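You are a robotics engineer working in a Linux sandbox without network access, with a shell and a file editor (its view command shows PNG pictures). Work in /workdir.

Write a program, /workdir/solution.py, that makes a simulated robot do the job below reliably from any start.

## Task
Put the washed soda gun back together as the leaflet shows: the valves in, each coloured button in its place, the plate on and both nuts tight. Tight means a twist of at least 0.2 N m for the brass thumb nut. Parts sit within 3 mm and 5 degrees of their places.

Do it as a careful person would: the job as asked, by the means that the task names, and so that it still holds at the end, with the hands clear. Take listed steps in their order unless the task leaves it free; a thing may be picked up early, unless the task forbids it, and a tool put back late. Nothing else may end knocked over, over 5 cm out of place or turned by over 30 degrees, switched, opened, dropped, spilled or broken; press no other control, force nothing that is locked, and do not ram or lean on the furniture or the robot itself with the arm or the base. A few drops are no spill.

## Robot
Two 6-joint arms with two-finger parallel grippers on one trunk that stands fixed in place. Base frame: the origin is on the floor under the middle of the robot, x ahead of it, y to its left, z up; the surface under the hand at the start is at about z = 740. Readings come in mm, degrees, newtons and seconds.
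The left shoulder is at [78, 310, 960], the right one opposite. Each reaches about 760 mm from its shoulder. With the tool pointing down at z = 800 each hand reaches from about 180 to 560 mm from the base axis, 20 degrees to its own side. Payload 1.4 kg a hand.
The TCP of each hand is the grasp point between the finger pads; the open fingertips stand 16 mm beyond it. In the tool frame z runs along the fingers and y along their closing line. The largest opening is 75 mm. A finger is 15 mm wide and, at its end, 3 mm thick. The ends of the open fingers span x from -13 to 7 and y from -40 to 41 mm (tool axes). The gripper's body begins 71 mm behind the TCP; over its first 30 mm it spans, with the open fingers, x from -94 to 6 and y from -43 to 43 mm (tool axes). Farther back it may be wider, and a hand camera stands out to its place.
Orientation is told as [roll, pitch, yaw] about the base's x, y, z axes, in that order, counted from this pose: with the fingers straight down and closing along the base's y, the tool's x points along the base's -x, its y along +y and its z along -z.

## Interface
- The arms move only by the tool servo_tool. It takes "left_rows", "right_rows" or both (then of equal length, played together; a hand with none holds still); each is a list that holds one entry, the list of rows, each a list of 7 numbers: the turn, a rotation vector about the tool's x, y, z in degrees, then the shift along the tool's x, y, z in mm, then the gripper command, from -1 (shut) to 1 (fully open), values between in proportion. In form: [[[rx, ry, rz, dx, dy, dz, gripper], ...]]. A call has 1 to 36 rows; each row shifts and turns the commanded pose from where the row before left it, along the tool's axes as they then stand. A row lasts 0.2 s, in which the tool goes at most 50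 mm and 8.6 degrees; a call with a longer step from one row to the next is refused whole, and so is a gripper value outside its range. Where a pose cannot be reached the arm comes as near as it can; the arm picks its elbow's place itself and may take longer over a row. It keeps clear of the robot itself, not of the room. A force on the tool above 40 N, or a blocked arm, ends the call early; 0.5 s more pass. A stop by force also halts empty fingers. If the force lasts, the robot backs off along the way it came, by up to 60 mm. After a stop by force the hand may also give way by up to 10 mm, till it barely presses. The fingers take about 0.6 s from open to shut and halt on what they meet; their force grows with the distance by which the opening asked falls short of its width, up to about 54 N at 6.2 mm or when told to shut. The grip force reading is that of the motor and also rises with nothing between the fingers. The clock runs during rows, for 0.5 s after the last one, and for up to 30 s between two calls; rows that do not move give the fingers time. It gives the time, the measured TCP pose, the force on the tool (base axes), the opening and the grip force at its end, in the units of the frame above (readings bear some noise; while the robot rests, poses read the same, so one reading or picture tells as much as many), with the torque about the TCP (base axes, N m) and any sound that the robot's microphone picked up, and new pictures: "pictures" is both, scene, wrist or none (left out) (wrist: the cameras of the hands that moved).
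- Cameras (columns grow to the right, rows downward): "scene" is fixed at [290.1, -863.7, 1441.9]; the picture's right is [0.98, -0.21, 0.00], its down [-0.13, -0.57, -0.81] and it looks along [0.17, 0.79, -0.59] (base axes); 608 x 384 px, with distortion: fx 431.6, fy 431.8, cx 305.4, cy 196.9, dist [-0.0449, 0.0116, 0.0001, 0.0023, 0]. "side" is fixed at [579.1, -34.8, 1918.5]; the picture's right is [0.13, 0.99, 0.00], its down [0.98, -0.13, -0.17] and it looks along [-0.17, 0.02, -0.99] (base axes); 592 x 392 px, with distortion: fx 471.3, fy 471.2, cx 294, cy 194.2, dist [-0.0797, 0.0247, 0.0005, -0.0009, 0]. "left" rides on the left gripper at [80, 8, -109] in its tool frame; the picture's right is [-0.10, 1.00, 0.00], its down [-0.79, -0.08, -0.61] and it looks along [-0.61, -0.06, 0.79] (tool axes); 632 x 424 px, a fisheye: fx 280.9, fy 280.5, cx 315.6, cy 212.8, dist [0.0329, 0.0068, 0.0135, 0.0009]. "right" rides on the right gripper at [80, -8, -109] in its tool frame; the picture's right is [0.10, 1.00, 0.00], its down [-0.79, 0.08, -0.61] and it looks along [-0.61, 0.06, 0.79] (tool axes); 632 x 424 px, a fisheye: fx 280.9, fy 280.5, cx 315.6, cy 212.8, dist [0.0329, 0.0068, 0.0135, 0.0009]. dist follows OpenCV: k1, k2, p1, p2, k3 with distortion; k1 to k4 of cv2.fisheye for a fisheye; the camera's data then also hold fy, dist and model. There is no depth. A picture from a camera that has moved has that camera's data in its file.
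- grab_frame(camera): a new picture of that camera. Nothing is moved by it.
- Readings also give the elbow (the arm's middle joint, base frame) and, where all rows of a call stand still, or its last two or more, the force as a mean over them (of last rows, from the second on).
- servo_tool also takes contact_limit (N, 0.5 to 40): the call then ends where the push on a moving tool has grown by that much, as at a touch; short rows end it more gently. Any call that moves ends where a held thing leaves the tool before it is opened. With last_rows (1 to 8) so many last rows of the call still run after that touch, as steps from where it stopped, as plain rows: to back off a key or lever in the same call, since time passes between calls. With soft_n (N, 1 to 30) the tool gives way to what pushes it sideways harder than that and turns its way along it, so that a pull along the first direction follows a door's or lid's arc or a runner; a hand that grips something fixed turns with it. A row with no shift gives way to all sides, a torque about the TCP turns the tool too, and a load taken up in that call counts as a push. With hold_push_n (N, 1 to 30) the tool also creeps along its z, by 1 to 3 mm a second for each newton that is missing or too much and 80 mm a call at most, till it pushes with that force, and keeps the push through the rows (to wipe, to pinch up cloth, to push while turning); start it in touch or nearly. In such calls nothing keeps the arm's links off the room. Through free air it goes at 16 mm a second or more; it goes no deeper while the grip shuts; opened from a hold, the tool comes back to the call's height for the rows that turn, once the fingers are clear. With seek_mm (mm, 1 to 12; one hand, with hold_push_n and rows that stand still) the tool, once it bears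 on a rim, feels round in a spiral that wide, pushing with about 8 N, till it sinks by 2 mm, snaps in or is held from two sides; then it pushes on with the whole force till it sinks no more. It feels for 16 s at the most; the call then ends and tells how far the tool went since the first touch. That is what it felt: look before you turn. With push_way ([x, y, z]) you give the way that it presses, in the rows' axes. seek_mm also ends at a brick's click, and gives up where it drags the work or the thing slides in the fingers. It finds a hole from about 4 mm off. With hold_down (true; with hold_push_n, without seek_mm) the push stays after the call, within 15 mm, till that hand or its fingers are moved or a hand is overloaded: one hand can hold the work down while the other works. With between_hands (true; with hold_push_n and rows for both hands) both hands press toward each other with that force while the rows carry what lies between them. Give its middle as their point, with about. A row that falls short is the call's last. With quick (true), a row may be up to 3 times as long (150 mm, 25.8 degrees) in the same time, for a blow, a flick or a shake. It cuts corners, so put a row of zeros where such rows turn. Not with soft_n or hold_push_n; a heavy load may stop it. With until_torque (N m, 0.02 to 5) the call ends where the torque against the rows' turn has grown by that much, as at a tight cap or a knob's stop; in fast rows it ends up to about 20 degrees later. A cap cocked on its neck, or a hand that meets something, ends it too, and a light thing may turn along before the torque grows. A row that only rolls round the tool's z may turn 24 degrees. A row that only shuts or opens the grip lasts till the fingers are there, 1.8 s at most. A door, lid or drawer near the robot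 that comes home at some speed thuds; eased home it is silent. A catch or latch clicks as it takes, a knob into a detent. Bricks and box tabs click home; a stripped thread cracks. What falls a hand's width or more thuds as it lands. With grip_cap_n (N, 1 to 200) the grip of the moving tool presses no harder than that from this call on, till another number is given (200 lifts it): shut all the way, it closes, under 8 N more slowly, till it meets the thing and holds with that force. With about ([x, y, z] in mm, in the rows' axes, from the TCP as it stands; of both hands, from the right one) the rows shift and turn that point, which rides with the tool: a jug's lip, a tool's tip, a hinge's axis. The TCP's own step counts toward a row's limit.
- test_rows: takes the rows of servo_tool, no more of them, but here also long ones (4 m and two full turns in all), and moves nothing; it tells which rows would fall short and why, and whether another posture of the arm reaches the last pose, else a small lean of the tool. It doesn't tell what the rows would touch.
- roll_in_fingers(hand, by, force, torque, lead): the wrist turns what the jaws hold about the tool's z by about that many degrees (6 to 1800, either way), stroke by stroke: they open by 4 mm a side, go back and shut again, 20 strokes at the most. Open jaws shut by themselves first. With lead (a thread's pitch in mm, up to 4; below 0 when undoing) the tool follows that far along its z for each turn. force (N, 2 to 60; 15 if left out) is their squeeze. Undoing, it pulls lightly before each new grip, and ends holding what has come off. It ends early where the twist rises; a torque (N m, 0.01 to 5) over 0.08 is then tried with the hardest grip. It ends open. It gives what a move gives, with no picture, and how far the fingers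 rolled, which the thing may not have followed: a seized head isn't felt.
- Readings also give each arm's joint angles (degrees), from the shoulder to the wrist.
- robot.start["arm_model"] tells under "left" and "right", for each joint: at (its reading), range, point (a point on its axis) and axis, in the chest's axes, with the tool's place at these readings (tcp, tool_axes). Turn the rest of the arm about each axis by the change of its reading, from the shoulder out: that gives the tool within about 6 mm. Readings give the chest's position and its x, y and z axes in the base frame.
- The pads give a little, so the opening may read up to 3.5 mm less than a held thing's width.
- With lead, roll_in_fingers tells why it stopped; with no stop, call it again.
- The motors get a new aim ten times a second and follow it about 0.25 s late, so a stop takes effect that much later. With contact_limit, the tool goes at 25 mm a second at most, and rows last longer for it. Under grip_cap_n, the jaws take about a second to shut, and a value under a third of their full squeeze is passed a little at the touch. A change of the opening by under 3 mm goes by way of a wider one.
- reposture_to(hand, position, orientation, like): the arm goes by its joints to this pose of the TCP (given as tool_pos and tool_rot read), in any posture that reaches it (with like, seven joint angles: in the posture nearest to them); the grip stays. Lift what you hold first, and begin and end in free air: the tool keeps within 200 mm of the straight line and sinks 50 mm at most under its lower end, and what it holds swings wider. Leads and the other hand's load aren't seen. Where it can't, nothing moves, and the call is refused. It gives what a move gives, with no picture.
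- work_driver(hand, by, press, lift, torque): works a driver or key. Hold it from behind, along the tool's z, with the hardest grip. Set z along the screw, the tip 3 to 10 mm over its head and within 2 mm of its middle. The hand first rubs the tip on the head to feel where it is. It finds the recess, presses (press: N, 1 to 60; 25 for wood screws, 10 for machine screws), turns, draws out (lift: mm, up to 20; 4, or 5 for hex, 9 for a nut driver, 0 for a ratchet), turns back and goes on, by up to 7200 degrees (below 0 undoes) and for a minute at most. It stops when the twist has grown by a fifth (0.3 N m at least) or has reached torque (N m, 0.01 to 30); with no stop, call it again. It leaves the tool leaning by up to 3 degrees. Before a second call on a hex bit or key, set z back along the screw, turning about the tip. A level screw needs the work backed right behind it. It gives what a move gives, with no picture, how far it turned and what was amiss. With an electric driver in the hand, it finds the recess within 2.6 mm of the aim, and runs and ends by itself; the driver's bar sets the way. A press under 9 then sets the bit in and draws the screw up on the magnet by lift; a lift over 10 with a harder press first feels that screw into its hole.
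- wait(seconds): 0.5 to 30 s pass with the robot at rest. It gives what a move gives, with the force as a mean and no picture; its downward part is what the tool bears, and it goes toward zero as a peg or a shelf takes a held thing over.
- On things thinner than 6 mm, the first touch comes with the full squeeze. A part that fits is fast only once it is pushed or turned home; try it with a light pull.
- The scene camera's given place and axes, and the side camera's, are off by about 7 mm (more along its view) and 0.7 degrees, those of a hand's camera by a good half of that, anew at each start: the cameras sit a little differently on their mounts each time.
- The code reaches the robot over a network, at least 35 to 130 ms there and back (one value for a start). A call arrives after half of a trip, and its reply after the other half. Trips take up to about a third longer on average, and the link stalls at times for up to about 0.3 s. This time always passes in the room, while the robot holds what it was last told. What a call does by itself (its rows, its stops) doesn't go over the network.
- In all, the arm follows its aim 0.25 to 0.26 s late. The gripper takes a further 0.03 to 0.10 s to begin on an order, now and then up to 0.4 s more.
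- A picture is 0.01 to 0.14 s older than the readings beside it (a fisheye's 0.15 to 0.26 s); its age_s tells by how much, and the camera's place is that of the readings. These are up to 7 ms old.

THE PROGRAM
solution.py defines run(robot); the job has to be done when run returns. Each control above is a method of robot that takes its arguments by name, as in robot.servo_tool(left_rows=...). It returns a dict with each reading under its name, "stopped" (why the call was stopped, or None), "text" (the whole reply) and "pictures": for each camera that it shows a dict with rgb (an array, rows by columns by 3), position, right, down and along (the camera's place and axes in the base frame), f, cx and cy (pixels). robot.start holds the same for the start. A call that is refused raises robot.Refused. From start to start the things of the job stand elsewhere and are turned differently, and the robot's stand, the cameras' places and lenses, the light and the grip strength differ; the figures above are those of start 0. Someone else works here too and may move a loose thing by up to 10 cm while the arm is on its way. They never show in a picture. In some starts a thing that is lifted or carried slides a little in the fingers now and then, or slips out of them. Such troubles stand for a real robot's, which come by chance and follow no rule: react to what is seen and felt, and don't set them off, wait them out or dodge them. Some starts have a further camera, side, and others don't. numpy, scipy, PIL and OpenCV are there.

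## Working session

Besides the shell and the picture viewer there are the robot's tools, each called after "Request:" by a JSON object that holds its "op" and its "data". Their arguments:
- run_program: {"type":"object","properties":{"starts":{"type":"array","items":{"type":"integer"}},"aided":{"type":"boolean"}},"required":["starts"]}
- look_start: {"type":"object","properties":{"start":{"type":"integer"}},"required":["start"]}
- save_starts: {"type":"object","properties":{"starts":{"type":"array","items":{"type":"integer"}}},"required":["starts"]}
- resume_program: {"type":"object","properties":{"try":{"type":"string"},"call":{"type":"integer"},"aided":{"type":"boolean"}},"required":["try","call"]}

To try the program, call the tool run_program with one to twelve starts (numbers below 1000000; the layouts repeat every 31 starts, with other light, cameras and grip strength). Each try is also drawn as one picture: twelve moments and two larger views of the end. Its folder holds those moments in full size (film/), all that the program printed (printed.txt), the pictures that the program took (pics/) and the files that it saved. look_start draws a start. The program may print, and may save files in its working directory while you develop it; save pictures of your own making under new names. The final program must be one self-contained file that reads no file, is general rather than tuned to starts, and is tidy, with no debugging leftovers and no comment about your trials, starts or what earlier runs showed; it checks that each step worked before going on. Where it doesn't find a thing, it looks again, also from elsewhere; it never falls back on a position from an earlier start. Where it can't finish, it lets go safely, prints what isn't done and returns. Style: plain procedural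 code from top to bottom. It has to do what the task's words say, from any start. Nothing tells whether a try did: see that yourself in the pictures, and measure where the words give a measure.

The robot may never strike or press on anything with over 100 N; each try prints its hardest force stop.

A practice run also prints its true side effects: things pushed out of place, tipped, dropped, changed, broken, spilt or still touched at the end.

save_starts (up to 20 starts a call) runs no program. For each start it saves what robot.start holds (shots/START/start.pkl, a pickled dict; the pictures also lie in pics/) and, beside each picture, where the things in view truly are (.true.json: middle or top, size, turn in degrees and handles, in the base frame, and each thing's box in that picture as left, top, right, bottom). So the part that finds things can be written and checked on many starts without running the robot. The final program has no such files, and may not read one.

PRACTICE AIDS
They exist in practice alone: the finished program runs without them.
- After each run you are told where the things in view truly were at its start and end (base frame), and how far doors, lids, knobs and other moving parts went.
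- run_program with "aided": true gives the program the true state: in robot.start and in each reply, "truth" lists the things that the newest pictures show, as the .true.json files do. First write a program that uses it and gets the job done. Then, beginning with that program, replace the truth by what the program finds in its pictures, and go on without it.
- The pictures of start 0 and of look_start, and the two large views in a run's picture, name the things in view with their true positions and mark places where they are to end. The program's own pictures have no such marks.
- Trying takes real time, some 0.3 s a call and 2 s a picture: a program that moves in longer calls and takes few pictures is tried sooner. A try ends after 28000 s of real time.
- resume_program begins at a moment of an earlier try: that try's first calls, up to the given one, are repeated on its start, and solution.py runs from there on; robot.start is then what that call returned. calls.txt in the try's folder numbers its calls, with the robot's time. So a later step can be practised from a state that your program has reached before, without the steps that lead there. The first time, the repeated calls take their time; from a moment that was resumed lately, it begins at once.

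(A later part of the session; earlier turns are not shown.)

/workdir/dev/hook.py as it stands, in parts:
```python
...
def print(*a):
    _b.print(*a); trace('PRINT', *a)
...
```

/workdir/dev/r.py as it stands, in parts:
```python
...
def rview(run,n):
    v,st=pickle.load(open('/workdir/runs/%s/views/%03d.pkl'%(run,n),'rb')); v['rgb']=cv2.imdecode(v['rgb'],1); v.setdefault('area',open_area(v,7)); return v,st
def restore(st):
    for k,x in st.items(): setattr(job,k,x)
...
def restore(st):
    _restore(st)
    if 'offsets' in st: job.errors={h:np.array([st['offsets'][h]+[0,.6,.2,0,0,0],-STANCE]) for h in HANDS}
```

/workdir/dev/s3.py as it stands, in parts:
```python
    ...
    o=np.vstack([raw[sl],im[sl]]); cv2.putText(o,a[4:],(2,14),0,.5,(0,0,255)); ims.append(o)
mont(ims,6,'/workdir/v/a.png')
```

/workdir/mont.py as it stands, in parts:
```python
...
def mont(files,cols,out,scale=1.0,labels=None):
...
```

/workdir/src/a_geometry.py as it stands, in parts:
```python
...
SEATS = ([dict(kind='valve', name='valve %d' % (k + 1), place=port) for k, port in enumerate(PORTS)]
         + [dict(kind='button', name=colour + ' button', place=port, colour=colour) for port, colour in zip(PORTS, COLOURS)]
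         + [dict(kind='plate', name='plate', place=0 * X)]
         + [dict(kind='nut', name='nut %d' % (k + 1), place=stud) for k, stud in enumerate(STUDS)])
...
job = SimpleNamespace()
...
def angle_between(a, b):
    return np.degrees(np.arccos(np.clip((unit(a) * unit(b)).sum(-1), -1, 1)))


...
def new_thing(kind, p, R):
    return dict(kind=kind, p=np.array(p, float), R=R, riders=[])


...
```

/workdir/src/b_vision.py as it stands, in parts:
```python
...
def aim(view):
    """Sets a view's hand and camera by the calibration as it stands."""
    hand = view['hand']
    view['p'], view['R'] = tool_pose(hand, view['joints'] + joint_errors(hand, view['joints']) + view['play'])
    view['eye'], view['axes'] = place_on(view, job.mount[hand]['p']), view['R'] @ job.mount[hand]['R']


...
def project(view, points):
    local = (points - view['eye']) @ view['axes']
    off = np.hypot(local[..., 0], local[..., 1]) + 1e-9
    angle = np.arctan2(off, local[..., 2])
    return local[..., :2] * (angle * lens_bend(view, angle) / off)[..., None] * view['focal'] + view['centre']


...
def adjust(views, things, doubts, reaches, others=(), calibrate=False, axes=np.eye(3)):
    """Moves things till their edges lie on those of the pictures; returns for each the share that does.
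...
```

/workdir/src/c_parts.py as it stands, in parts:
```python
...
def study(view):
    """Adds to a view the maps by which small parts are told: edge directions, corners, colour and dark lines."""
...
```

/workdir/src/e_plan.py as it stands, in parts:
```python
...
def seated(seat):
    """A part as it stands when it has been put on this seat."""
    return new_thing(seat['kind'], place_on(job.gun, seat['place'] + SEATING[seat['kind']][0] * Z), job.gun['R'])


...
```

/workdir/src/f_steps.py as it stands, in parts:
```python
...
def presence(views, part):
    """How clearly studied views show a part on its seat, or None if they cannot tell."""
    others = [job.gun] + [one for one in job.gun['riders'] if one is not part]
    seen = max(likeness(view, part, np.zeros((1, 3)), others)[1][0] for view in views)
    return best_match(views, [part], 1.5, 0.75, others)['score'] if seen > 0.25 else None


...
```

Request:
{"op": "run_program", "data": {"starts": [6,7,30,24,19,9,12,11], "aided": true}}

```text
start 6: the program ran to its end; ended at 214 s after 79 calls; force stops 0; side effects: none; picture: runs/030_start6/film.png
truly, at the start (base frame, mm): soda gun body middle [590.0, -19.0, 804.0], turned -174.0 degrees; gun valve middle [637.0, 344.0, 753.0], turned 95.0 degrees; blue gun button middle [554.0, -348.0, 748.0], turned -142.0 degrees; gun valve middle [510.0, 228.0, 763.0], turned 56.0 degrees; brown gun button middle [576.0, -127.0, 758.0], turned 10.0 degrees; gun valve middle [630.0, 311.0, 763.0], turned 115.0 degrees; yellow gun button middle [416.0, -118.0, 758.0], turned 130.0 degrees; gun valve middle [612.0, 99.0, 763.0], turned -152.0 degrees; green gun button middle [542.0, -188.0, 758.0], turned -35.0 degrees; gun valve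 middle [683.0, 254.0, 753.0], turned -90.0 degrees; red gun button middle [387.0, -222.0, 758.0], turned 109.0 degrees; gun valve middle [391.0, 253.0, 763.0], turned 164.0 degrees; orange gun button middle [504.0, -132.0, 758.0], turned 115.0 degrees; button plate middle [443.0, 157.0, 761.0], turned -90.0 degrees; brass thumb nut middle [454.0, -232.0, 761.0], turned -132.0 degrees; brass thumb nut middle [387.0, -72.0, 761.0], turned -98.0 degrees
truly, at the end (base frame, mm): soda gun body middle [415.0, -25.0, 804.0], turned 178.0 degrees; gun valve middle [637.0, 344.0, 753.0], turned 95.0 degrees; blue gun button middle [554.0, -348.0, 748.0], turned -142.0 degrees; gun valve middle [509.0, 228.0, 763.0], turned 56.0 degrees; brown gun button middle [576.0, -127.0, 758.0], turned 10.0 degrees; gun valve middle [629.0, 311.0, 763.0], turned 115.0 degrees; yellow gun button middle [416.0, -118.0, 758.0], turned 130.0 degrees; gun valve middle [612.0, 99.0, 763.0], turned -152.0 degrees; green gun button middle [542.0, -188.0, 758.0], turned -35.0 degrees; gun valve middle [683.0, 254.0, 753.0], turned -90.0 degrees; red gun button middle [387.0, -222.0, 758.0], turned 109.0 degrees; gun valve middle [390.0, 253.0, 763.0], turned 164.0 degrees; orange gun button middle [504.0, -132.0, 758.0], turned 115.0 degrees; button plate middle [443.0, 157.0, 761.0], turned -90.0 degrees; brass thumb nut middle [454.0, -232.0, 761.0], turned -132.0 degrees; brass thumb nut middle [460.0, 302.0, 761.0], turned -47.0 degrees
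capped 0

start 7: the program ran to its end; ended at 236 s after 75 calls; force stops 0; side effects: none; picture: runs/030_start7/film.png
truly, at the start (base frame, mm): soda gun body middle [602.0, 35.0, 803.0], turned 5.0 degrees; blue gun button middle [437.0, -266.0, 758.0], turned -54.0 degrees; gun valve middle [370.0, 270.0, 763.0], turned 164.0 degrees; brown gun button middle [522.0, -74.0, 758.0], turned -49.0 degrees; gun valve middle [497.0, 160.0, 763.0], turned -138.0 degrees; yellow gun button middle [322.0, -249.0, 758.0], turned -138.0 degrees; gun valve middle [450.0, 249.0, 763.0], turned 76.0 degrees; green gun button middle [406.0, -101.0, 758.0], turned 60.0 degrees; gun valve middle [370.0, 50.0, 763.0], turned -81.0 degrees; red gun button middle [443.0, -225.0, 758.0], turned -43.0 degrees; gun valve middle [495.0, 121.0, 763.0], turned 125.0 degrees; orange gun button middle [323.0, -163.0, 758.0], turned -84.0 degrees; button plate middle [389.0, 156.0, 761.0], turned -91.0 degrees; brass thumb nut middle [635.0, -70.0, 751.0], turned 120.0 degrees; brass thumb nut middle [396.0, -215.0, 761.0], turned -66.0 degrees; door lever middle [89.0, 672.0, 1021.0], turned to -0.0 degrees (shut 0.0, open 40.0)
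truly, at the end (base frame, mm): soda gun body middle [439.0, 8.0, 805.0], turned 15.0 degrees; gun valve middle [618.0, 164.0, 753.0], turned -28.0 degrees; blue gun button middle [437.0, -267.0, 758.0], turned -54.0 degrees; gun valve middle [369.0, 270.0, 763.0], turned 164.0 degrees; brown gun button middle [522.0, -74.0, 758.0], turned -49.0 degrees; gun valve middle [497.0, 160.0, 763.0], turned -138.0 degrees; yellow gun button middle [321.0, -249.0, 758.0], turned -138.0 degrees; gun valve middle [450.0, 249.0, 763.0], turned 76.0 degrees; green gun button middle [405.0, -101.0, 758.0], turned 60.0 degrees; gun valve middle [448.0, -160.0, 763.0], turned -110.0 degrees; red gun button middle [443.0, -225.0, 758.0], turned -43.0 degrees; gun valve middle [494.0, 121.0, 763.0], turned 125.0 degrees; orange gun button middle [323.0, -163.0, 758.0], turned -84.0 degrees; button plate middle [389.0, 156.0, 761.0], turned -91.0 degrees; brass thumb nut middle [635.0, -70.0, 751.0], turned 120.0 degrees; brass thumb nut middle [396.0, -215.0, 761.0], turned -66.0 degrees
truly, parts that move: door lever turns from 0 (shut) to 40 (open) degrees: -0 at the start, -0 to -0 on the way, -0 at the end
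capped 0

start 30: the program ran to its end; ended at 270 s after 105 calls; force stops 0; side effects: none; picture: runs/030_start30/film.png
truly, at the start (base frame, mm): soda gun body middle [573.0, -36.0, 804.0], turned 167.0 degrees; gun valve middle [594.0, 318.0, 763.0], turned 136.0 degrees; blue gun button middle [429.0, -226.0, 758.0], turned -138.0 degrees; gun valve middle [409.0, 14.0, 763.0], turned 135.0 degrees; brown gun button middle [309.0, -131.0, 748.0], turned 167.0 degrees; gun valve middle [444.0, 292.0, 763.0], turned 92.0 degrees; yellow gun button middle [352.0, -229.0, 758.0], turned 112.0 degrees; gun valve middle [513.0, 88.0, 763.0], turned -125.0 degrees; green gun button middle [322.0, -85.0, 758.0], turned 10.0 degrees; gun valve middle [450.0, 73.0, 763.0], turned 142.0 degrees; red gun button middle [487.0, -142.0, 758.0], turned -9.0 degrees; gun valve middle [516.0, 325.0, 763.0], turned -87.0 degrees; orange gun button middle [385.0, -42.0, 758.0], turned -35.0 degrees; button plate middle [400.0, 155.0, 761.0], turned -90.0 degrees; brass thumb nut middle [632.0, 84.0, 751.0], turned -103.0 degrees; brass thumb nut middle [528.0, -279.0, 761.0], turned -6.0 degrees
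truly, at the end (base frame, mm): soda gun body middle [454.0, -70.0, 805.0], turned 175.0 degrees; gun valve middle [594.0, 318.0, 763.0], turned 136.0 degrees; blue gun button middle [428.0, -226.0, 758.0], turned -138.0 degrees; gun valve middle [386.0, -279.0, 763.0], turned 122.0 degrees; brown gun button middle [491.0, -218.0, 758.0], turned 178.0 degrees; gun valve middle [444.0, 292.0, 763.0], turned 92.0 degrees; yellow gun button middle [351.0, -229.0, 758.0], turned 112.0 degrees; gun valve middle [513.0, 88.0, 763.0], turned -125.0 degrees; green gun button middle [449.0, -277.0, 758.0], turned -28.0 degrees; gun valve middle [450.0, 73.0, 763.0], turned 142.0 degrees; red gun button middle [486.0, -142.0, 758.0], turned -9.0 degrees; gun valve middle [516.0, 325.0, 763.0], turned -87.0 degrees; orange gun button middle [351.0, 299.0, 758.0], turned 17.0 degrees; button plate middle [400.0, 155.0, 761.0], turned -90.0 degrees; brass thumb nut middle [632.0, 84.0, 751.0], turned -103.0 degrees; brass thumb nut middle [527.0, -279.0, 761.0], turned -6.0 degrees
capped 0

start 24: the program ran to its end; ended at 289 s after 111 calls; force stops 0; side effects: none; picture: runs/030_start24/film.png
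truly, at the start (base frame, mm): soda gun body middle [621.0, -6.0, 803.0], turned -4.0 degrees; gun valve middle [582.0, 295.0, 763.0], turned 147.0 degrees; blue gun button middle [370.0, -170.0, 758.0], turned 126.0 degrees; gun valve middle [442.0, 346.0, 763.0], turned 3.0 degrees; brown gun button middle [308.0, -157.0, 748.0], turned -131.0 degrees; gun valve middle [608.0, -89.0, 763.0], turned 161.0 degrees; yellow gun button middle [474.0, -293.0, 749.0], turned -3.0 degrees; gun valve middle [649.0, 350.0, 753.0], turned -24.0 degrees; green gun button middle [450.0, -125.0, 758.0], turned 93.0 degrees; gun valve middle [354.0, 50.0, 763.0], turned -110.0 degrees; red gun button middle [571.0, -113.0, 758.0], turned 63.0 degrees; gun valve middle [633.0, 88.0, 753.0], turned 13.0 degrees; orange gun button middle [325.0, -64.0, 758.0], turned 113.0 degrees; button plate middle [400.0, 205.0, 761.0], turned -90.0 degrees; brass thumb nut middle [439.0, 96.0, 761.0], turned 62.0 degrees; brass thumb nut middle [429.0, 27.0, 761.0], turned -144.0 degrees
truly, at the end (base frame, mm): soda gun body middle [484.0, 27.0, 805.0], turned -13.0 degrees; gun valve middle [582.0, 295.0, 763.0], turned 147.0 degrees; blue gun button middle [370.0, -170.0, 758.0], turned 126.0 degrees; gun valve middle [442.0, 346.0, 763.0], turned 3.0 degrees; brown gun button middle [308.0, -157.0, 748.0], turned -131.0 degrees; gun valve middle [608.0, -89.0, 763.0], turned 161.0 degrees; yellow gun button middle [474.0, -293.0, 749.0], turned -3.0 degrees; gun valve middle [649.0, 350.0, 753.0], turned -24.0 degrees; green gun button middle [450.0, -125.0, 758.0], turned 93.0 degrees; gun valve middle [488.0, 184.0, 763.0], turned -93.0 degrees; red gun button middle [571.0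, -113.0, 758.0], turned 63.0 degrees; gun valve middle [633.0, 88.0, 753.0], turned 13.0 degrees; orange gun button middle [325.0, -64.0, 758.0], turned 113.0 degrees; button plate middle [400.0, 205.0, 761.0], turned -90.0 degrees; brass thumb nut middle [487.0, -197.0, 761.0], turned 39.0 degrees; brass thumb nut middle [408.0, -236.0, 761.0], turned 164.0 degrees
capped 0

start 19: the program ran to its end; ended at 370 s after 133 calls; force stops 0; side effects: none; picture: runs/030_start19/film.png
truly, at the start (base frame, mm): soda gun body middle [628.0, 30.0, 803.0], turned -1.0 degrees; gun valve middle [446.0, 22.0, 763.0], turned -138.0 degrees; blue gun button middle [335.0, -53.0, 758.0], turned 40.0 degrees; gun valve middle [521.0, 113.0, 763.0], turned 65.0 degrees; brown gun button middle [641.0, -96.0, 748.0], turned -40.0 degrees; gun valve middle [584.0, 352.0, 753.0], turned -117.0 degrees; yellow gun button middle [429.0, -315.0, 758.0], turned 144.0 degrees; gun valve middle [594.0, 269.0, 763.0], turned 2.0 degrees; green gun button middle [406.0, -107.0, 758.0], turned 10.0 degrees; gun valve middle [491.0, 363.0, 753.0], turned -132.0 degrees; red gun button middle [641.0, -48.0, 748.0], turned -129.0 degrees; gun valve middle [373.0, 64.0, 763.0], turned -70.0 degrees; orange gun button middle [432.0, -173.0, 758.0], turned -43.0 degrees; button plate middle [400.0, 155.0, 761.0], turned -90.0 degrees; brass thumb nut middle [388.0, -226.0, 761.0], turned 64.0 degrees; brass thumb nut middle [588.0, -336.0, 751.0], turned 170.0 degrees
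truly, at the end (base frame, mm): soda gun body middle [572.0, 56.0, 804.0], turned -19.0 degrees; gun valve middle [395.0, -39.0, 763.0], turned -138.0 degrees; blue gun button middle [335.0, -53.0, 758.0], turned 40.0 degrees; gun valve middle [434.0, 301.0, 763.0], turned 76.0 degrees; brown gun button middle [370.0, -159.0, 758.0], turned -39.0 degrees; gun valve middle [584.0, 352.0, 753.0], turned -117.0 degrees; yellow gun button middle [429.0, -315.0, 758.0], turned 144.0 degrees; gun valve middle [594.0, 269.0, 763.0], turned 2.0 degrees; green gun button middle [406.0, -107.0, 758.0], turned 10.0 degrees; gun valve middle [491.0, 363.0, 753.0], turned -132.0 degrees; red gun button middle [369.0, 275.0, 758.0], turned -92.0 degrees; gun valve middle [373.0, 64.0, 763.0], turned -70.0 degrees; orange gun button middle [432.0, -173.0, 758.0], turned -43.0 degrees; button plate middle [400.0, 155.0, 761.0], turned -90.0 degrees; brass thumb nut middle [388.0, -226.0, 761.0], turned 64.0 degrees; brass thumb nut middle [588.0, -336.0, 751.0], turned 170.0 degrees
truly, parts that move: door lever turns from 0 (shut) to 40 (open) degrees: -0 at the start, -0 to -0 on the way, -0 at the end
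valve 1: stopped in row 5 (left hand): the arm was blocked; the commanded pose is now the measured one
capped 0

start 9: the program ran to its end; ended at 378 s after 135 calls; force stops 0; side effects: none; picture: runs/030_start9/film.png
truly, at the start (base frame, mm): soda gun body middle [515.0, 158.0, 804.0], turned -174.0 degrees; gun valve middle [288.0, 63.0, 763.0], turned 48.0 degrees; blue gun button middle [442.0, -85.0, 758.0], turned -73.0 degrees; gun valve middle [524.0, 387.0, 753.0], turned 79.0 degrees; brown gun button middle [424.0, 61.0, 758.0], turned -158.0 degrees; gun valve middle [340.0, -63.0, 763.0], turned 115.0 degrees; yellow gun button middle [246.0, -45.0, 758.0], turned 60.0 degrees; gun valve middle [350.0, 113.0, 763.0], turned 100.0 degrees; green gun button middle [299.0, 18.0, 758.0], turned 110.0 degrees; gun valve middle [381.0, 358.0, 763.0], turned 71.0 degrees; red gun button middle [506.0, -133.0, 758.0], turned -52.0 degrees; gun valve middle [484.0, -49.0, 763.0], turned 171.0 degrees; orange gun button middle [228.0, 86.0, 758.0], turned 112.0 degrees; button plate middle [300.0, 205.0, 761.0], turned -90.0 degrees; brass thumb nut middle [517.0, 42.0, 761.0], turned 104.0 degrees; brass thumb nut middle [294.0, -267.0, 761.0], turned 55.0 degrees
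truly, at the end (base frame, mm): soda gun body middle [409.0, 15.0, 805.0], turned -114.0 degrees; gun valve middle [288.0, 63.0, 763.0], turned 48.0 degrees; blue gun button middle [442.0, -85.0, 758.0], turned -73.0 degrees; gun valve middle [524.0, 387.0, 753.0], turned 79.0 degrees; brown gun button middle [377.0, -320.0, 748.0], turned 150.0 degrees; gun valve middle [458.0, -181.0, 763.0], turned 90.0 degrees; yellow gun button middle [246.0, -45.0, 758.0], turned 60.0 degrees; gun valve middle [476.0, -319.0, 753.0], turned 57.0 degrees; green gun button middle [436.0, -239.0, 758.0], turned 52.0 degrees; gun valve middle [381.0, 358.0, 763.0], turned 71.0 degrees; red gun button middle [506.0, -133.0, 758.0], turned -52.0 degrees; gun valve middle [484.0, -49.0, 763.0], turned 171.0 degrees; orange gun button middle [228.0, 86.0, 758.0], turned 112.0 degrees; button plate middle [300.0, 205.0, 761.0], turned -90.0 degrees; brass thumb nut middle [353.0, -222.0, 761.0], turned 82.0 degrees; brass thumb nut middle [294.0, -267.0, 761.0], turned 54.0 degrees
capped 0

start 12: the program ran to its end; ended at 239 s after 86 calls; force stops 0; side effects: none; picture: runs/030_start12/film.png
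truly, at the start (base frame, mm): soda gun body middle [588.0, 7.0, 802.0], turned 20.0 degrees; gun valve middle [568.0, 175.0, 763.0], turned -1.0 degrees; blue gun button middle [390.0, -197.0, 758.0], turned 127.0 degrees; gun valve middle [491.0, 369.0, 753.0], turned -135.0 degrees; brown gun button middle [255.0, -79.0, 748.0], turned -52.0 degrees; gun valve middle [343.0, 280.0, 763.0], turned -21.0 degrees; yellow gun button middle [410.0, -44.0, 758.0], turned -165.0 degrees; gun valve middle [278.0, 110.0, 763.0], turned -54.0 degrees; green gun button middle [338.0, -251.0, 758.0], turned -27.0 degrees; gun valve middle [385.0, 1.0, 763.0], turned 153.0 degrees; red gun button middle [416.0, 41.0, 758.0], turned -50.0 degrees; gun valve middle [601.0, 260.0, 753.0], turned 160.0 degrees; orange gun button middle [432.0, -138.0, 758.0], turned 153.0 degrees; button plate middle [350.0, 155.0, 761.0], turned -90.0 degrees; brass thumb nut middle [282.0, -238.0, 761.0], turned -45.0 degrees; brass thumb nut middle [393.0, -370.0, 751.0], turned -125.0 degrees
truly, at the end (base frame, mm): soda gun body middle [455.0, 1.0, 805.0], turned -3.0 degrees; gun valve middle [568.0, 175.0, 763.0], turned -1.0 degrees; blue gun button middle [390.0, -197.0, 758.0], turned 127.0 degrees; gun valve middle [491.0, 369.0, 753.0], turned -135.0 degrees; brown gun button middle [255.0, -79.0, 748.0], turned -52.0 degrees; gun valve middle [343.0, 280.0, 763.0], turned -21.0 degrees; yellow gun button middle [417.0, 304.0, 758.0], turned -107.0 degrees; gun valve middle [278.0, 110.0, 763.0], turned -54.0 degrees; green gun button middle [338.0, -251.0, 758.0], turned -27.0 degrees; gun valve middle [482.0, -214.0, 763.0], turned 128.0 degrees; red gun button middle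 [462.0, -295.0, 758.0], turned -94.0 degrees; gun valve middle [601.0, 260.0, 753.0], turned 160.0 degrees; orange gun button middle [432.0, -138.0, 758.0], turned 153.0 degrees; button plate middle [349.0, 160.0, 761.0], turned -90.0 degrees; brass thumb nut middle [282.0, -238.0, 761.0], turned -45.0 degrees; brass thumb nut middle [393.0, -370.0, 751.0], turned -125.0 degrees
capped 0

start 11: the program ran to its end; ended at 213 s after 82 calls; force stops 0; side effects: none; picture: runs/030_start11/film.png
truly, at the start (base frame, mm): soda gun body middle [548.0, 69.0, 805.0], turned 93.0 degrees; gun valve middle [406.0, 155.0, 763.0], turned 69.0 degrees; blue gun button middle [334.0, -170.0, 758.0], turned 28.0 degrees; gun valve middle [388.0, 44.0, 763.0], turned 31.0 degrees; brown gun button middle [507.0, -180.0, 758.0], turned 157.0 degrees; gun valve middle [589.0, 369.0, 753.0], turned 168.0 degrees; yellow gun button middle [445.0, 23.0, 758.0], turned 165.0 degrees; gun valve middle [328.0, 330.0, 763.0], turned -163.0 degrees; green gun button middle [353.0, -39.0, 758.0], turned -161.0 degrees; gun valve middle [343.0, 69.0, 763.0], turned -78.0 degrees; red gun button middle [366.0, -271.0, 758.0], turned 65.0 degrees; gun valve middle [415.0, 357.0, 763.0], turned 96.0 degrees; orange gun button middle [293.0, 183.0, 758.0], turned -60.0 degrees; button plate middle [350.0, 205.0, 761.0], turned -90.0 degrees; brass thumb nut middle [310.0, -107.0, 761.0], turned 15.0 degrees; brass thumb nut middle [455.0, -192.0, 761.0], turned 92.0 degrees
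truly, at the end (base frame, mm): soda gun body middle [445.0, -18.0, 805.0], turned 63.0 degrees; gun valve middle [406.0, 155.0, 763.0], turned 69.0 degrees; blue gun button middle [334.0, -170.0, 758.0], turned 28.0 degrees; gun valve middle [388.0, 44.0, 763.0], turned 31.0 degrees; brown gun button middle [507.0, -180.0, 758.0], turned 157.0 degrees; gun valve middle [589.0, 369.0, 753.0], turned 168.0 degrees; yellow gun button middle [498.0, -238.0, 758.0], turned 117.0 degrees; gun valve middle [328.0, 330.0, 763.0], turned -163.0 degrees; green gun button middle [353.0, -39.0, 758.0], turned -161.0 degrees; gun valve middle [343.0, 69.0, 763.0], turned -78.0 degrees; red gun button middle [366.0, -271.0, 758.0], turned 65.0 degrees; gun valve middle [415.0, 357.0, 763.0], turned 96.0 degrees; orange gun button middle [293.0, 183.0, 758.0], turned -60.0 degrees; button plate middle [350.0, 205.0, 761.0], turned -90.0 degrees; brass thumb nut middle [310.0, -107.0, 761.0], turned 15.0 degrees; brass thumb nut middle [455.0, -192.0, 761.0], turned 92.0 degrees
capped 0
```

```bash
cd /workdir; for s in 19 6 9; do echo == $s; grep "drag \|slack\|pull\|blocked\|gun guess\|dragged\|gun cost\|fit gun" runs/030_start$s/log.txt | sed 's/  */ /g; s/\[ /[/g' | cut -c1-150; done
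```

```text
== 19
24/7 fit gun [0.49 0.34 0.25 0.67 0.32 0.31] [586.11 29.23 837.33] -0.83 ('soda g', [628.0, 30.0, 803.0], 'tilt', 1, 'yaw', -1.0)
89/20 fit gun [0.67 0.34 0.35 0.52 0.29 0.36] [587. 29.62 837. ] -1.1 ('soda g', [628.0, 30.0, 803.0], 'tilt', 1, 'yaw', -1.0)
89/35 gun cost 71.56 barred 1 options 81
89/35 drag 22.8 0 [-56.57 56.57 0. ] to [528.6 72.87 838. ] -14.59 blockers 2
178/43 pull 0 [14.59 -14.31 4.41] roll -1.32 F [-6.86 3.52 -10.3 ] over [-114. -115. 132. 131.]
179/43 pull 0 [27.11 -22.82 4.61] roll -1.46 F [-9.55 4.18 -11.3 ] over [-119. -124. 126. 122.]
181/43 pull 0 [39.73 -30.51 4.27] roll -1.47 F [-8.63 4.84 -9.6 ] over [-125. -132. 120. 113.]
182/43 pull 0 [52.51 -37.69 4.1 ] roll -1.24 F [-7.28 3.39 -11.6 ] over [-131. -140. 114. 104.]
184/43 pull 0 [65.01 -41.99 4.74] roll -1.05 F [-9.48 3.85 -11.8 ] over [-142. -143. 101. 86.]
186/43 pull 0 [76.63 -46.16 4.35] roll -0.94 F [-7.64 3.41 -10.6 ] over [-147. -135. 94. 76.]
186/43 dragged [-51.03 57.34 0. ] of [-56.57 56.57 0. ]
192/44 gun guess [532.98 70.71 836.64] -14.52 ('soda g', [572.0, 56.0, 804.0], 'tilt', 1, 'yaw', -19.0) None
198/45 fit gun [0.22 0.13 0.09 0.17 0.11 0.08 0.7 0.39 0.32 0.59 0.33 0.32] [534.72 62.54 835.08] -18.35 ('soda g', [572.0, 56.0, 804.0], 'tilt', 1, '
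202/48 gun cost 33.36 barred 1 options 11
202/48 drag 27.11 1 [5.18 19.32 0. ] to [537.73 73.08 838. ] -9.42 blockers 0
215/48 . 74 l 5 [583.8 51.9 864.1] off [-46.5 -26.7 -67.1] F [0.4, -2.6, -4.3] Mz 0.09 w 5.4 stopped in row 5 (left hand): the arm was blocked; the co
216/48 PRINT valve 1: stopped in row 5 (left hand): the arm was blocked; the commanded pose is now the measured one
230/50 fit gun [0.97 0.46 0.47 0.76 0.42 0.49 0.97 0.43 0.47 0.76 0.41 0.5 ] [530.99 62.91 839.39] -18.67 ('soda g', [572.0, 56.0, 804.0], 'tilt', 1, 
267/58 gun cost 23.18 barred 0 options 1
267/58 drag 19.2 1 [-62.12 -231.82 0. ] to [521.65 -129.51 838. ] -87.86 blockers 3
== 6
23/7 fit gun [0.74 0.35 0.3 0.55 0.29 0.33] [610.27 -19.43 837.52] -174.04 ('soda g', [590.0, -19.0, 804.0], 'tilt', 1, 'yaw', -174.0)
96/21 fit gun [0.7 0.38 0.36 0.57 0.33 0.39] [611.04 -19.39 837.25] -174.11 ('soda g', [590.0, -19.0, 804.0], 'tilt', 1, 'yaw', -174.0)
96/33 gun cost 87.1 barred 0 options 176
96/33 drag 13.12 1 [-180. 0. 0.] to [431.43 -23.53 838. ] -178.51 blockers 1
159/37 pull 0 [12.67 5.16 2.31] roll -1.51 F [-9.3 0.86 -11.7 ] over [57. 48. -112. -103.]
160/37 slack [9.07 -14.21 1.4 ] roll -4.1
162/37 pull -1 [19.69 -11.71 3.61] roll -5.79 F [-6.9 0.76 -12.2 ] over [47. 38. -102. -93.]
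163/37 slack [31.36 19.48 4.38] roll 4.76
165/37 pull 1 [32.24 17.78 6.53] roll 3.68 F [-11.4 0.94 -10.6 ] over [47. 38. -102. -93.]
167/37 slack [25.35 -12.22 2.85] roll -5.49
168/37 pull -1 [34.07 -7.4 4.96] roll -7.23 F [-12.3 2.81 -13.9 ] over [26. 19. -81. -74.]
170/37 slack [39.66 22.09 4.28] roll 4.1
172/37 pull 1 [42.88 20.2 5.91] roll 3.56 F [-7.8 -0.62 -11.9 ] over [26. 19. -81. -74.]
173/37 slack [37.34 -10.88 2.98] roll -4.96
175/38 pull -1 [51.5 -9.18 5.47] roll -6.08 F [-10. 3.35 -14.9 ] over [16. 9. -71. -64.]
176/38 slack [64.44 23.77 4.84] roll 4.51
178/38 pull 1 [65.38 21.67 6.11] roll 3.69 F [-10.2 0.4 -10.7] over [6. -0. -60. -54.]
180/38 slack [60.56 -6.05 3.22] roll -5.44
181/38 pull -1 [77.06 -8.44 5.4 ] roll -6.7 F [-7.3 3.43 -10.9 ] over [-4. -10. -50. -44.]
183/38 pull 0 [99.11 0.81 3.06] roll -0.38 F [-1.5 -2.88 -13.3 ] over [-15. -20. -40. -35.]
185/38 pull 0 [109.42 3.3 3.58] roll -0.62 F [-9.3 -0.47 -11.6 ] over [-35. -39. -19. -15.]
186/38 pull 0 [118.5 4.4 2.91] roll -1.11 F [-8.3 -0.89 -10.2 ] over [-45. -49. -9. -5.]
188/38 pull 0 [129.06 5.76 3.14] roll -1.05 F [-9.9 0.37 -13.8 ] over [-55. -59. 1. 5.]
189/38 pull 0 [143.49 7.04 1.56] roll -0.83 F [-8.7 0.15 -11.8 ] over [-65. -69. 11. 15.]
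191/38 pull 0 [159.34 6.08 1.46] roll -0.89 F [-8.9 1.69 -13.5 ] over [-85. -89. 31. 35.]
193/38 pull 0 [177.59 5.98 0.75] roll -0.68 F [-4.8 -0.25 -11.8 ] over [-96. -99. 41. 44.]
193/38 dragged [-177.59 0.25 0. ] of [-180. 0. 0.]
199/38 gun guess [435.25 -23.73 836.93] -178.25 ('soda g', [415.0, -25.0, 804.0], 'tilt', 1, 'yaw', 178.0) None
209/40 fit gun [0.74 0.13 0.45 0.58 0.1 0.48 0.73 0.52 0.43 0.93 0.47 0.46] [435.89 -29.85 837.24] 178.05 ('soda g', [415.0, -25.0, 804.0], 'tilt', 1,
214/42 gun cost 9.65 barred 0 options 0
== 9
23/7 fit gun [0.68 0.34 0.35 0.53 0.29 0.32] [543.48 162.43 835.69] -174.03 ('soda g', [515.0, 158.0, 804.0], 'tilt', 4, 'yaw', -174.0)
90/21 fit gun [0.72 0.4 0.36 0.58 0.36 0.38] [543.76 162.78 835.91] -173.74 ('soda g', [515.0, 158.0, 804.0], 'tilt', 4, 'yaw', -174.0)
132/62 gun cost 12.99 barred 0 options 54
132/62 drag 6.96 1 [-95. -164.54 0. ] to [431.31 34.03 838. ] -133.73 blockers 5
290/77 pull 0 [30.58 -25.1 2.93] roll 1.08 F [-4.02 2.43 -11.5 ] over [125. 116. -119. -129.]
292/77 pull 0 [54.18 -38.55 0.25] roll 0.43 F [-4.96 3.01 -9.7 ] over [113. 88. -124. -149.]
294/77 pull 0 [56.64 -35.95 0.6 ] roll -0.99 F [-11.56 6.49 -10.7 ] over [102. 69. -127. -140.]
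295/78 pull 0 [57.09 -36.25 0.8 ] roll -1.14 F [-12.78 5.43 -9.5 ] over [102. 69. -127. -140.]
297/78 pull 0 [58.02 -36.97 1.18] roll -1.1 F [-11.87 5. -10.1 ] over [102. 69. -127. -140.]
298/78 pull 0 [58.19 -37.16 1.18] roll -1.1 F [-10.31 5.06 -10.3 ] over [102. 69. -127. -140.]
300/78 pull 0 [69.33 -43.72 2.3 ] roll -0.83 F [-7.44 2.8 -12.4 ] over [102. 69. -127. -140.]
301/78 pull 0 [88.06 -53.14 1.54] roll 0.23 F [-7.15 3.19 -10.3 ] over [96. 59. -128. -135.]
303/78 slack [84.67 -25.21 -1.34] roll 2.42
305/78 pull 1 [92.37 -32.39 0.76] roll 3.19 F [-6.86 0.87 -9.7 ] over [83. 40. -132. -125.]
306/78 slack [99.36 -57.16 4.56] roll -4.91
308/78 pull -1 [143.8 -87.78 3.76] roll -1.58 F [-2.11 6.23 -14.6 ] over [77. 30. -134. -120.]
309/78 slack [145.17 -30.09 1.2 ] roll 3.91
311/78 pull 1 [156.81 -26.96 1.08] roll 2.4 F [-5.11 5.27 -12.6 ] over [44. -14. -145. -97.]
312/78 slack [169.54 -66. 4.38] roll -4.67
314/78 pull -1 [197.01 -80.75 4.31] roll -2.95 F [-4.86 9.68 -13.7 ] over [37. -23. -148. -93.]
314/78 dragged [-81.71 -180.31 0. ] of [-95. -164.54 0. ]
321/78 gun guess [437.6 24.55 836.23] -129.91 ('soda g', [419.0, 6.0, 805.0], 'tilt', 0, 'yaw', -120.0) None
332/80 fit gun [0.2 0.1 0.16 0.17 0.07 0.13 0.95 0.41 0.47 0.72 0.41 0.5 ] [433.09 31.48 838.9 ] -119.99 ('soda g', [419.0, 6.0, 805.0], 'tilt', 0, 'y
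341/84 gun cost 8.09 barred 1 options 90
341/84 drag 1.58 0 [-17.32 10. 0. ] to [420.96 38.82 838. ] -114.22 blockers 0
353/85 pull 0 [25.46 25.46 2.83] roll 0.32 F [-8.21 -8.21 -9.7 ] over [-0. -78. -125. -97.]
353/85 dragged [-21.32 13.98 0. ] of [-17.32 10. 0. ]
359/85 gun guess [417.69 43.2 837. ] -114.6 ('soda g', [409.0, 15.0, 805.0], 'tilt', 0, 'yaw', -114.0) None
370/87 fit gun [0.75 0.35 0.36 0.6 0.35 0.4 0.76 0.37 0.39 0.6 0.36 0.41] [420.26 40.89 839.43] -113.69 ('soda g', [409.0, 15.0, 805.0], 'tilt', 0, 'y
378/91 gun cost 0.0 barred 0 options 0
```

```bash
cd /workdir && grep -h -B1 " pull " runs/030_start*/log.txt | grep " off " | sed 's/.* off \[//; s/\].*//' | python -c "
import sys,numpy as np
a=np.array([l.split() for l in sys.stdin],float); n=np.sort(np.linalg.norm(a,axis=1)); print(len(a),n[-25:].round())"; W=230 ./lg 030_start19 202 217 XXX; grep -n "" runs/030_start19/calls.txt | sed -n 73,76p | cut -c1-900
```

```text
99 [54. 54. 55. 56. 56. 56. 57. 57. 57. 57. 57. 58. 58. 59. 60. 60. 60. 60.
 61. 62. 62. 64. 65. 66. 66.]
v 202/45 . 70 l 9 [496.5 195.3 860.7] off [-3.4 -0.9 -8.1] F [2.4, -0.6, 0.7] Mz -0.03 w 8.2 
v38 202/46 board moved [1.39 1.3 0.01] [-0.01 -0. 0.05] 0.41 3
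v38 202/48 gun cost 33.36 barred 1 options 11
v38 202/48 drag 27.11 1 [5.18 19.32 0.] to [537.73 73.08 838.] -9.42 blockers 0
v38 209/48 . 71 l 18 [584.6 49.7 897.] off [0.3 2.2 2.2] F [-2.7, 1.5, 0.4] Mz 0.05 w 22.3 
v39 209/48 gun [531.85 62.18 837.64] moved [-2.88 -0.36 2.56] tilt 0.6 0.81
v39 212/48 . 72 l 9 [581.6 46.4 862.8] off [2.4 1. 8.9] F [0.0, 0.1, 1.1] Mz -0.03 w 22.3 
v39 212/48 lower miss [-0.22 0.35 -0.8] had [0.85 0.4 -0.15]
v39 213/48 . 73 l 2 [581.7 46.7 862.8] off [2.5 1.3 8.9] F [-1.5, 1.7, 1.4] Mz -0.09 w 5.4 
v39 215/48 . 74 l 5 [583.8 51.9 864.1] off [-46.5 -26.7 -67.1] F [0.4, -2.6, -4.3] Mz 0.09 w 5.4 stopped in row 5 (left hand): the arm was blocked; the commanded pose is now the measured one ('stops so far', 1)
v39 216/48 . 75 l 0 [583.1 50.5 863.4] off [-17.6 8.3 -20.4] F [-1.6, -0.7, -1.9] Mz 0.04 w 5.4 take command ('stops so far', 1)
v39 216/48 PRINT valve 1: stopped in row 5 (left hand): the arm was blocked; the commanded pose is now the measured one
v39 217/48 . 76 l 2 [583.4 50.9 863.4] off [-0.5 -1.1 -0.6] F [-2.0, 0.5, -0.6] Mz 0.0 w 17.3 ('stops so far', 1)
73:73 212.7 s servo_tool
74:74 214.8 s servo_tool
75:75 215.6 s reposture_to
76:76 216.9 s servo_tool
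```

```bash
cd /workdir/dev && cat > u2.py <<'EOF'
from r import *
import re
for run in sys.argv[1:]:
    last=0
    for l in open('/workdir/runs/%s/log.txt'%run):
        m=re.search(r'  view (\d+)',l)
        if m: last=int(m.group(1))
        if ' seated ' in l:
            try: v,st=rview(run,last); st2=rview(run,last+1)[1]
            except Exception: continue
            restore(st2); aim(v); gun=job.gun
            if not gun['riders']: continue
            part=gun['riders'][-1]
            t=re.search(r"\('(.*?)', \[(.*?)\], 'tilt', (\d+)",l)
            if part['kind']=='plate':
                one=new_thing('plate',part['p'],part['R']); sh=adjust([v],[one],[.5,.5,4,3,3,.5],(6,4,2.5,1.5),[gun],axes=gun['R'])[0]
                print(run[4:],last,'plate',sh.round(2),((one['p']-part['p'])@gun['R']).round(1),angle_between(one['R'][:,2],gun['R'][:,2]).round(1),t and t.groups()); continue
            V=[study(v)]; pos=presence(V,part)
            taken=[(r['kind'],tuple(r['seat']['place'])) for r in gun['riders']]
            neg=[presence(V,seated(s)) for s in SEATS if s['kind']==part['kind'] and (s['kind'],tuple(s['place'])) not in taken]
            print(run[4:],last,part['kind'],pos and round(pos,2),'neg',[n and round(float(n),2) for n in neg],t and t.groups()[1:],flush=True)
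EOF
(python u2.py 026_start7 026_start10 026_start3 > /tmp/a.txt 2>&1 & python u2.py 026_start9 026_start25 026_start0 > /tmp/b.txt 2>&1; wait; cat /tmp/a.txt /tmp/b.txt)
```

```text
start7 61 valve 0.37 neg [0.16, None, 0.11, 0.12, 0.22] ('398.0, 21.0, 834.0', '0')
start7 69 valve 0.09 neg [0.21, -0.07, None, 0.08] ('425.0, 29.0, 834.0', '0')
start7 77 valve 0.35 neg [-0.05, -0.04, 0.0] ('452.0, 37.0, 834.0', '0')
start7 85 valve 0.32 neg [-0.01, 0.06] ('405.0, -5.0, 834.0', '0')
start7 94 valve 0.38 neg [0.01] ('432.0, 2.0, 834.0', '0')
start7 103 valve 0.29 neg [] ('459.0, 10.0, 834.0', '0')
start7 113 button 0.71 neg [-0.09, -0.1, -0.1, -0.14, -0.17] ('398.0, 21.0, 847.0', '0')
start7 122 button 0.63 neg [-0.1, -0.06, -0.1, -0.15] ('425.0, 29.0, 847.0', '0')
start7 178 button 0.63 neg [-0.03, -0.07, -0.14] ('452.0, 37.0, 847.0', '0')
start7 200 button 0.71 neg [-0.11, -0.02] ('405.0, -6.0, 847.0', '0')
start7 214 button 0.72 neg [-0.17] ('433.0, 1.0, 847.0', '0')
start7 228 button 0.0 neg [] ('449.0, 19.0, 851.0', '37')
start10 52 valve 0.33 neg [0.17, 0.19, None, 0.01, None] ('408.0, 13.0, 834.0', '0')
start10 60 valve 0.32 neg [0.14, -0.04, -0.01, 0.0] ('435.0, 21.0, 834.0', '0')
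start10 69 valve 0.43 neg [-0.06, -0.02, -0.01] ('462.0, 28.0, 834.0', '0')
start10 77 valve 0.37 neg [0.14, None] ('415.0, -14.0, 834.0', '0')
start10 85 valve 0.35 neg [0.05] ('443.0, -7.0, 834.0', '0')
start10 94 valve 0.31 neg [] ('469.0, 1.0, 834.0', '0')
start10 102 button 0.69 neg [-0.15, -0.11, -0.12, -0.08, -0.14] ('408.0, 13.0, 847.0', '0')
start10 110 button 0.43 neg [-0.28, -0.17, -0.07, -0.2] ('435.0, 21.0, 847.0', '0')
start10 121 button 0.59 neg [-0.04, -0.08, -0.13] ('461.0, 28.0, 847.0', '0')
start10 133 button 0.61 neg [-0.19, -0.07] ('416.0, -15.0, 847.0', '0')
start10 141 button 0.57 neg [-0.22] ('442.0, -7.0, 847.0', '0')
start10 154 button 0.51 neg [] ('470.0, 0.0, 847.0', '0')
start10 162 plate 0.8 [-0.4  0.3 -4. ] 1.4 ('button', '438.0, 7.0, 844.0', '0')
start10 170 nut 0.61 neg [None] ('383.0, -9.0, 863.0', '0')
start10 194 nut 0.16 neg [] ('495.0, 22.0, 863.0', '0')
start9 84 valve 0.29 neg [0.01, -0.11, 0.15, 0.12, 0.09] ('493.0, 130.0, 833.0', '1')
start25 58 valve 0.33 neg [0.18, 0.08, 0.06, -0.03, None] ('405.0, -14.0, 833.0', '1')
start25 66 valve 0.34 neg [0.08, 0.01, 0.05, -0.04] ('433.0, -15.0, 833.0', '1')
start25 74 valve 0.47 neg [-0.01, 0.02, -0.04] ('461.0, -17.0, 833.0', '1')
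start25 90 valve 0.38 neg [0.03, 0.01] ('404.0, -42.0, 833.0', '1')
start25 106 valve 0.35 neg [0.01] ('432.0, -44.0, 833.0', '1')
start25 114 valve 0.1 neg [] ('460.0, -45.0, 833.0', '1')
start25 123 button 0.61 neg [-0.13, -0.12, -0.11, -0.18, -0.18] ('405.0, -15.0, 846.0', '1')
start25 131 button 0.5 neg [-0.1, -0.11, -0.09, -0.16] ('433.0, -16.0, 846.0', '1')
start25 140 button 0.6 neg [-0.11, -0.13, -0.12] ('461.0, -18.0, 846.0', '1')
start25 149 button 0.48 neg [-0.09, -0.12] ('403.0, -43.0, 846.0', '1')
start25 157 button 0.22 neg [-0.22] ('431.0, -44.0, 846.0', '1')
start25 165 button 0.53 neg [] ('459.0, -46.0, 846.0', '1')
start25 173 plate 0.67 [-0.6  0.2 -3.4] 1.7 ('button', '432.0, -29.0, 843.0', '1')
start25 181 nut 0.64 neg [-0.23] ('374.0, -27.0, 861.0', '1')
start25 192 nut 0.54 neg [] ('490.0, -32.0, 863.0', '1')
start0 57 valve 0.33 neg [-0.05, 0.02, -0.02, 0.08, 0.11] ('453.0, 49.0, 834.0', '0')
start0 66 valve 0.11 neg [0.13, 0.11, 0.13, 0.11] ('442.0, 24.0, 834.0', '0')
start0 83 valve 0.4 neg [0.12, 0.05, 0.13] ('432.0, -2.0, 834.0', '0')
start0 92 valve 0.33 neg [0.12, 0.11] ('426.0, 60.0, 834.0', '0')
start0 101 valve 0.39 neg [0.13] ('416.0, 34.0, 834.0', '0')
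start0 135 valve 0.2 neg [] ('405.0, 8.0, 834.0', '0')
start0 164 button 0.49 neg [-0.25, -0.19, -0.15, -0.23, -0.22] ('452.0, 49.0, 847.0', '0')
start0 173 button 0.36 neg [-0.11, -0.14, -0.2, -0.23] ('443.0, 24.0, 847.0', '0')
start0 184 button 0.6 neg [-0.23, -0.08, -0.17] ('432.0, -2.0, 847.0', '0')
start0 194 button 0.47 neg [-0.25, -0.17] ('427.0, 60.0, 847.0', '0')
start0 203 button 0.3 neg [-0.26] ('416.0, 33.0, 847.0', '0')
start0 214 button 0.51 neg [] ('406.0, 8.0, 847.0', '0')
start0 311 plate 0.62 [-0.5 -0.9 -2.2] 0.9 ('button', '428.0, 28.0, 844.0', '0')
start0 323 nut 0.22 neg [-0.29] ('451.0, 82.0, 863.0', '0')
```

```bash
cd /workdir/dev && cat > s4.py <<'EOF'
from r import *
# s4.py run:n ... crops round the gun
ims=[]; sc=int(os.environ.get('SC',2))
for a in sys.argv[1:]:
    run,n=a.split(':'); n=int(n); v,st=rview(run,n)
    try: st2=rview(run,n+1)[1]
    except Exception: st2=st
    restore(st); aim(v)
    raw=cv2.resize(v['rgb'][...,::-1],None,fx=sc,fy=sc,interpolation=cv2.INTER_CUBIC); raw=cv2.copyMakeBorder(raw,200,200,200,200,0)
    x,y=(project(v,st2['gun']['p']+8*Z)*sc).astype(int)+200; o=raw[y-110:y+110,x-150:x+150].copy()
    cv2.putText(o,a[4:],(2,14),0,.5,(0,0,255)); ims.append(o)
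mont(ims,4,'/workdir/v/a.png')
EOF
rm -f ../v/a.png; python s4.py 026_start7:{61,69,77,103} 026_start25:114 026_start0:{66,135} 026_start10:194 026_start7:{224,226,227,228}; cd ..; grep -n "view 22[0-8]$" runs/026_start7/log.txt | head -1; awk '/view 220$/,/view 229$/' runs/026_start7/log.txt | grep -v " \. " | sed 's/  */ /g' | cut -c1-200
```

```text
1413:1146/333   view 220
1146/333 view 220
1146/334 held scores 0.58 0.58 0.7 0.0
1146/334 held [ 4.36 -0.27 18.5 ] axis [-0.36 -0. -0.93] moved [-0.51 -0.27 -0.59] 0 at [ 288.23 -164.18 795.24] ('orange', [270.0, -155.0, 793.0], 'tilt', 2, 'yaw', -88.0)
1150/334 view 221
1150/334 held scores 0.52 0.52 0.76 0.0
1150/334 held [ 4.61 -0.37 18.53] axis [-0.37 -0. -0.93] moved [ 0.25 -0.1 0.02] 0 at [472.88 17.82 890.4 ] ('orange', [451.0, 14.0, 895.0], 'tilt', 3, 'yaw', -57.0)
1150/334 gun [440.61 24.68 839.74] moved [-2.68 1.49 -1.19] tilt 1.84 0.47
1152/334 lower miss [-0.67 0.24 6.76] had [ 2.33 -2.69 -6. ]
1155/334 lower miss [0.55 0.26 3.74] had [ 2.1 -2.61 -4.6 ]
1156/334 view 222
1156/334 held [ 4.77 -0.41 18.48] axis [-0.37 -0. -0.93] moved [ 0.16 -0.04 -0.04] 0 at [470.33 21.42 859.05] ('orange', [450.0, 19.0, 863.0], 'tilt', 3, 'yaw', -57.0)
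1156/334 gun [441.69 23.05 841.58] moved [ 1.09 -1.62 1.85] tilt 1.04 0.44
1156/334 off seat [1.26 2.07] over entry -0.45 tilt 1.76 yaw -50.26
1159/334 put 0 arm miss [-2.51 0.5 -0.14]
1160/334 view 223
1160/334 held [ 4.93 -0.44 18.45] axis [-0.38 -0. -0.93] moved [ 0.16 -0.02 -0.03] 0 at [475.62 17.28 852.66] ('orange', [454.0, 15.0, 856.0], 'tilt', 1, 'yaw', -57.0)
1160/334 gun [442.54 23.29 841.52] moved [ 0.85 0.24 -0.06] tilt 0.98 0.47
1160/334 off seat [-2.51 0.64] over entry -7.35 tilt 0.77 yaw -50.24
1162/335 view 224
1162/335 held [ 5.07 -0.45 18.41] axis [-0.38 -0. -0.92] moved [ 0.13 -0.01 -0.04] 0 at [475.73 17.18 852.21] ('orange', [454.0, 15.0, 856.0], 'tilt', 2, 'yaw', -57.0)
1162/335 gun [442.51 23.06 841.35] moved [-0.03 -0.24 -0.17] tilt 1.49 0.5
1162/335 off seat [-2.57 0.67] over entry -7.78 tilt 0.59 yaw -50.35
1162/335 home 3 aside -0.87 high 2.0 along 1.55
1165/335 view 225
1165/335 held [ 5.11 -0.48 18.33] axis [-0.39 -0. -0.92] moved [ 0.05 -0.03 -0.08] 0 at [475.94 16.54 852.25] ('orange', [455.0, 15.0, 856.0], 'tilt', 3, 'yaw', -57.0)
1165/335 gun [442.57 22.5 841.2 ] moved [ 0.05 -0.56 -0.16] tilt 1.73 0.49
1165/335 off seat [-2.91 0.7 ] over entry -7.62 tilt 1.24 yaw -50.73
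1165/335 home 7 aside -0.92 high 2.27 along 1.75
1168/335 put 0 arm miss [0.28 0.18 0.31]
1169/335 view 226
1169/335 held [ 5.16 -0.64 18.3 ] axis [-0.39 -0. -0.92] moved [ 0.05 -0.16 -0.04] 0 at [474.13 18.31 852.28] ('orange', [454.0, 17.0, 856.0], 'tilt', 3, 'yaw', -57.0)
1169/335 gun [442.14 21.77 841.2 ] moved [-0.43 -0.73 0.01] tilt 1.88 0.52
1169/335 off seat [-0.54 1.95] over entry -7.64 tilt 0.6 yaw -50.15
1172/335 view 227
1172/335 held [ 5.18 -0.73 18.28] axis [-0.39 -0. -0.92] moved [ 0.03 -0.09 -0.02] 0 at [474.14 18.42 852.34] ('orange', [454.0, 17.0, 856.0], 'tilt', 3, 'yaw', -57.0)
1172/335 gun [442.25 21.93 841.2 ] moved [ 0.11 0.16 -0.01] tilt 1.91 0.53
1172/335 off seat [-0.52 1.87] over entry -7.61 tilt 0.74 yaw -50.52
1172/335 home 3 aside -1.9 high 0.72 along -0.52
1174/335 view 228
1174/335 gun [442.63 22.62 841.82] moved [0.38 0.7 0.63] tilt 2.03 0.45
1174/335 seated [ 0.09 0.06 -0.7 ] 0.29 ('orange', [449.0, 19.0, 851.0], 'tilt', 37, 'yaw', -68.0) ('soda g', [455.0, 23.0, 805.0], 'tilt', 0, 'yaw', 15.0)
1174/335 STEP plate
1174/335 FIT plate [360.98 165.67 766.07] left -93.12 10.0
1178/335 view 229
```

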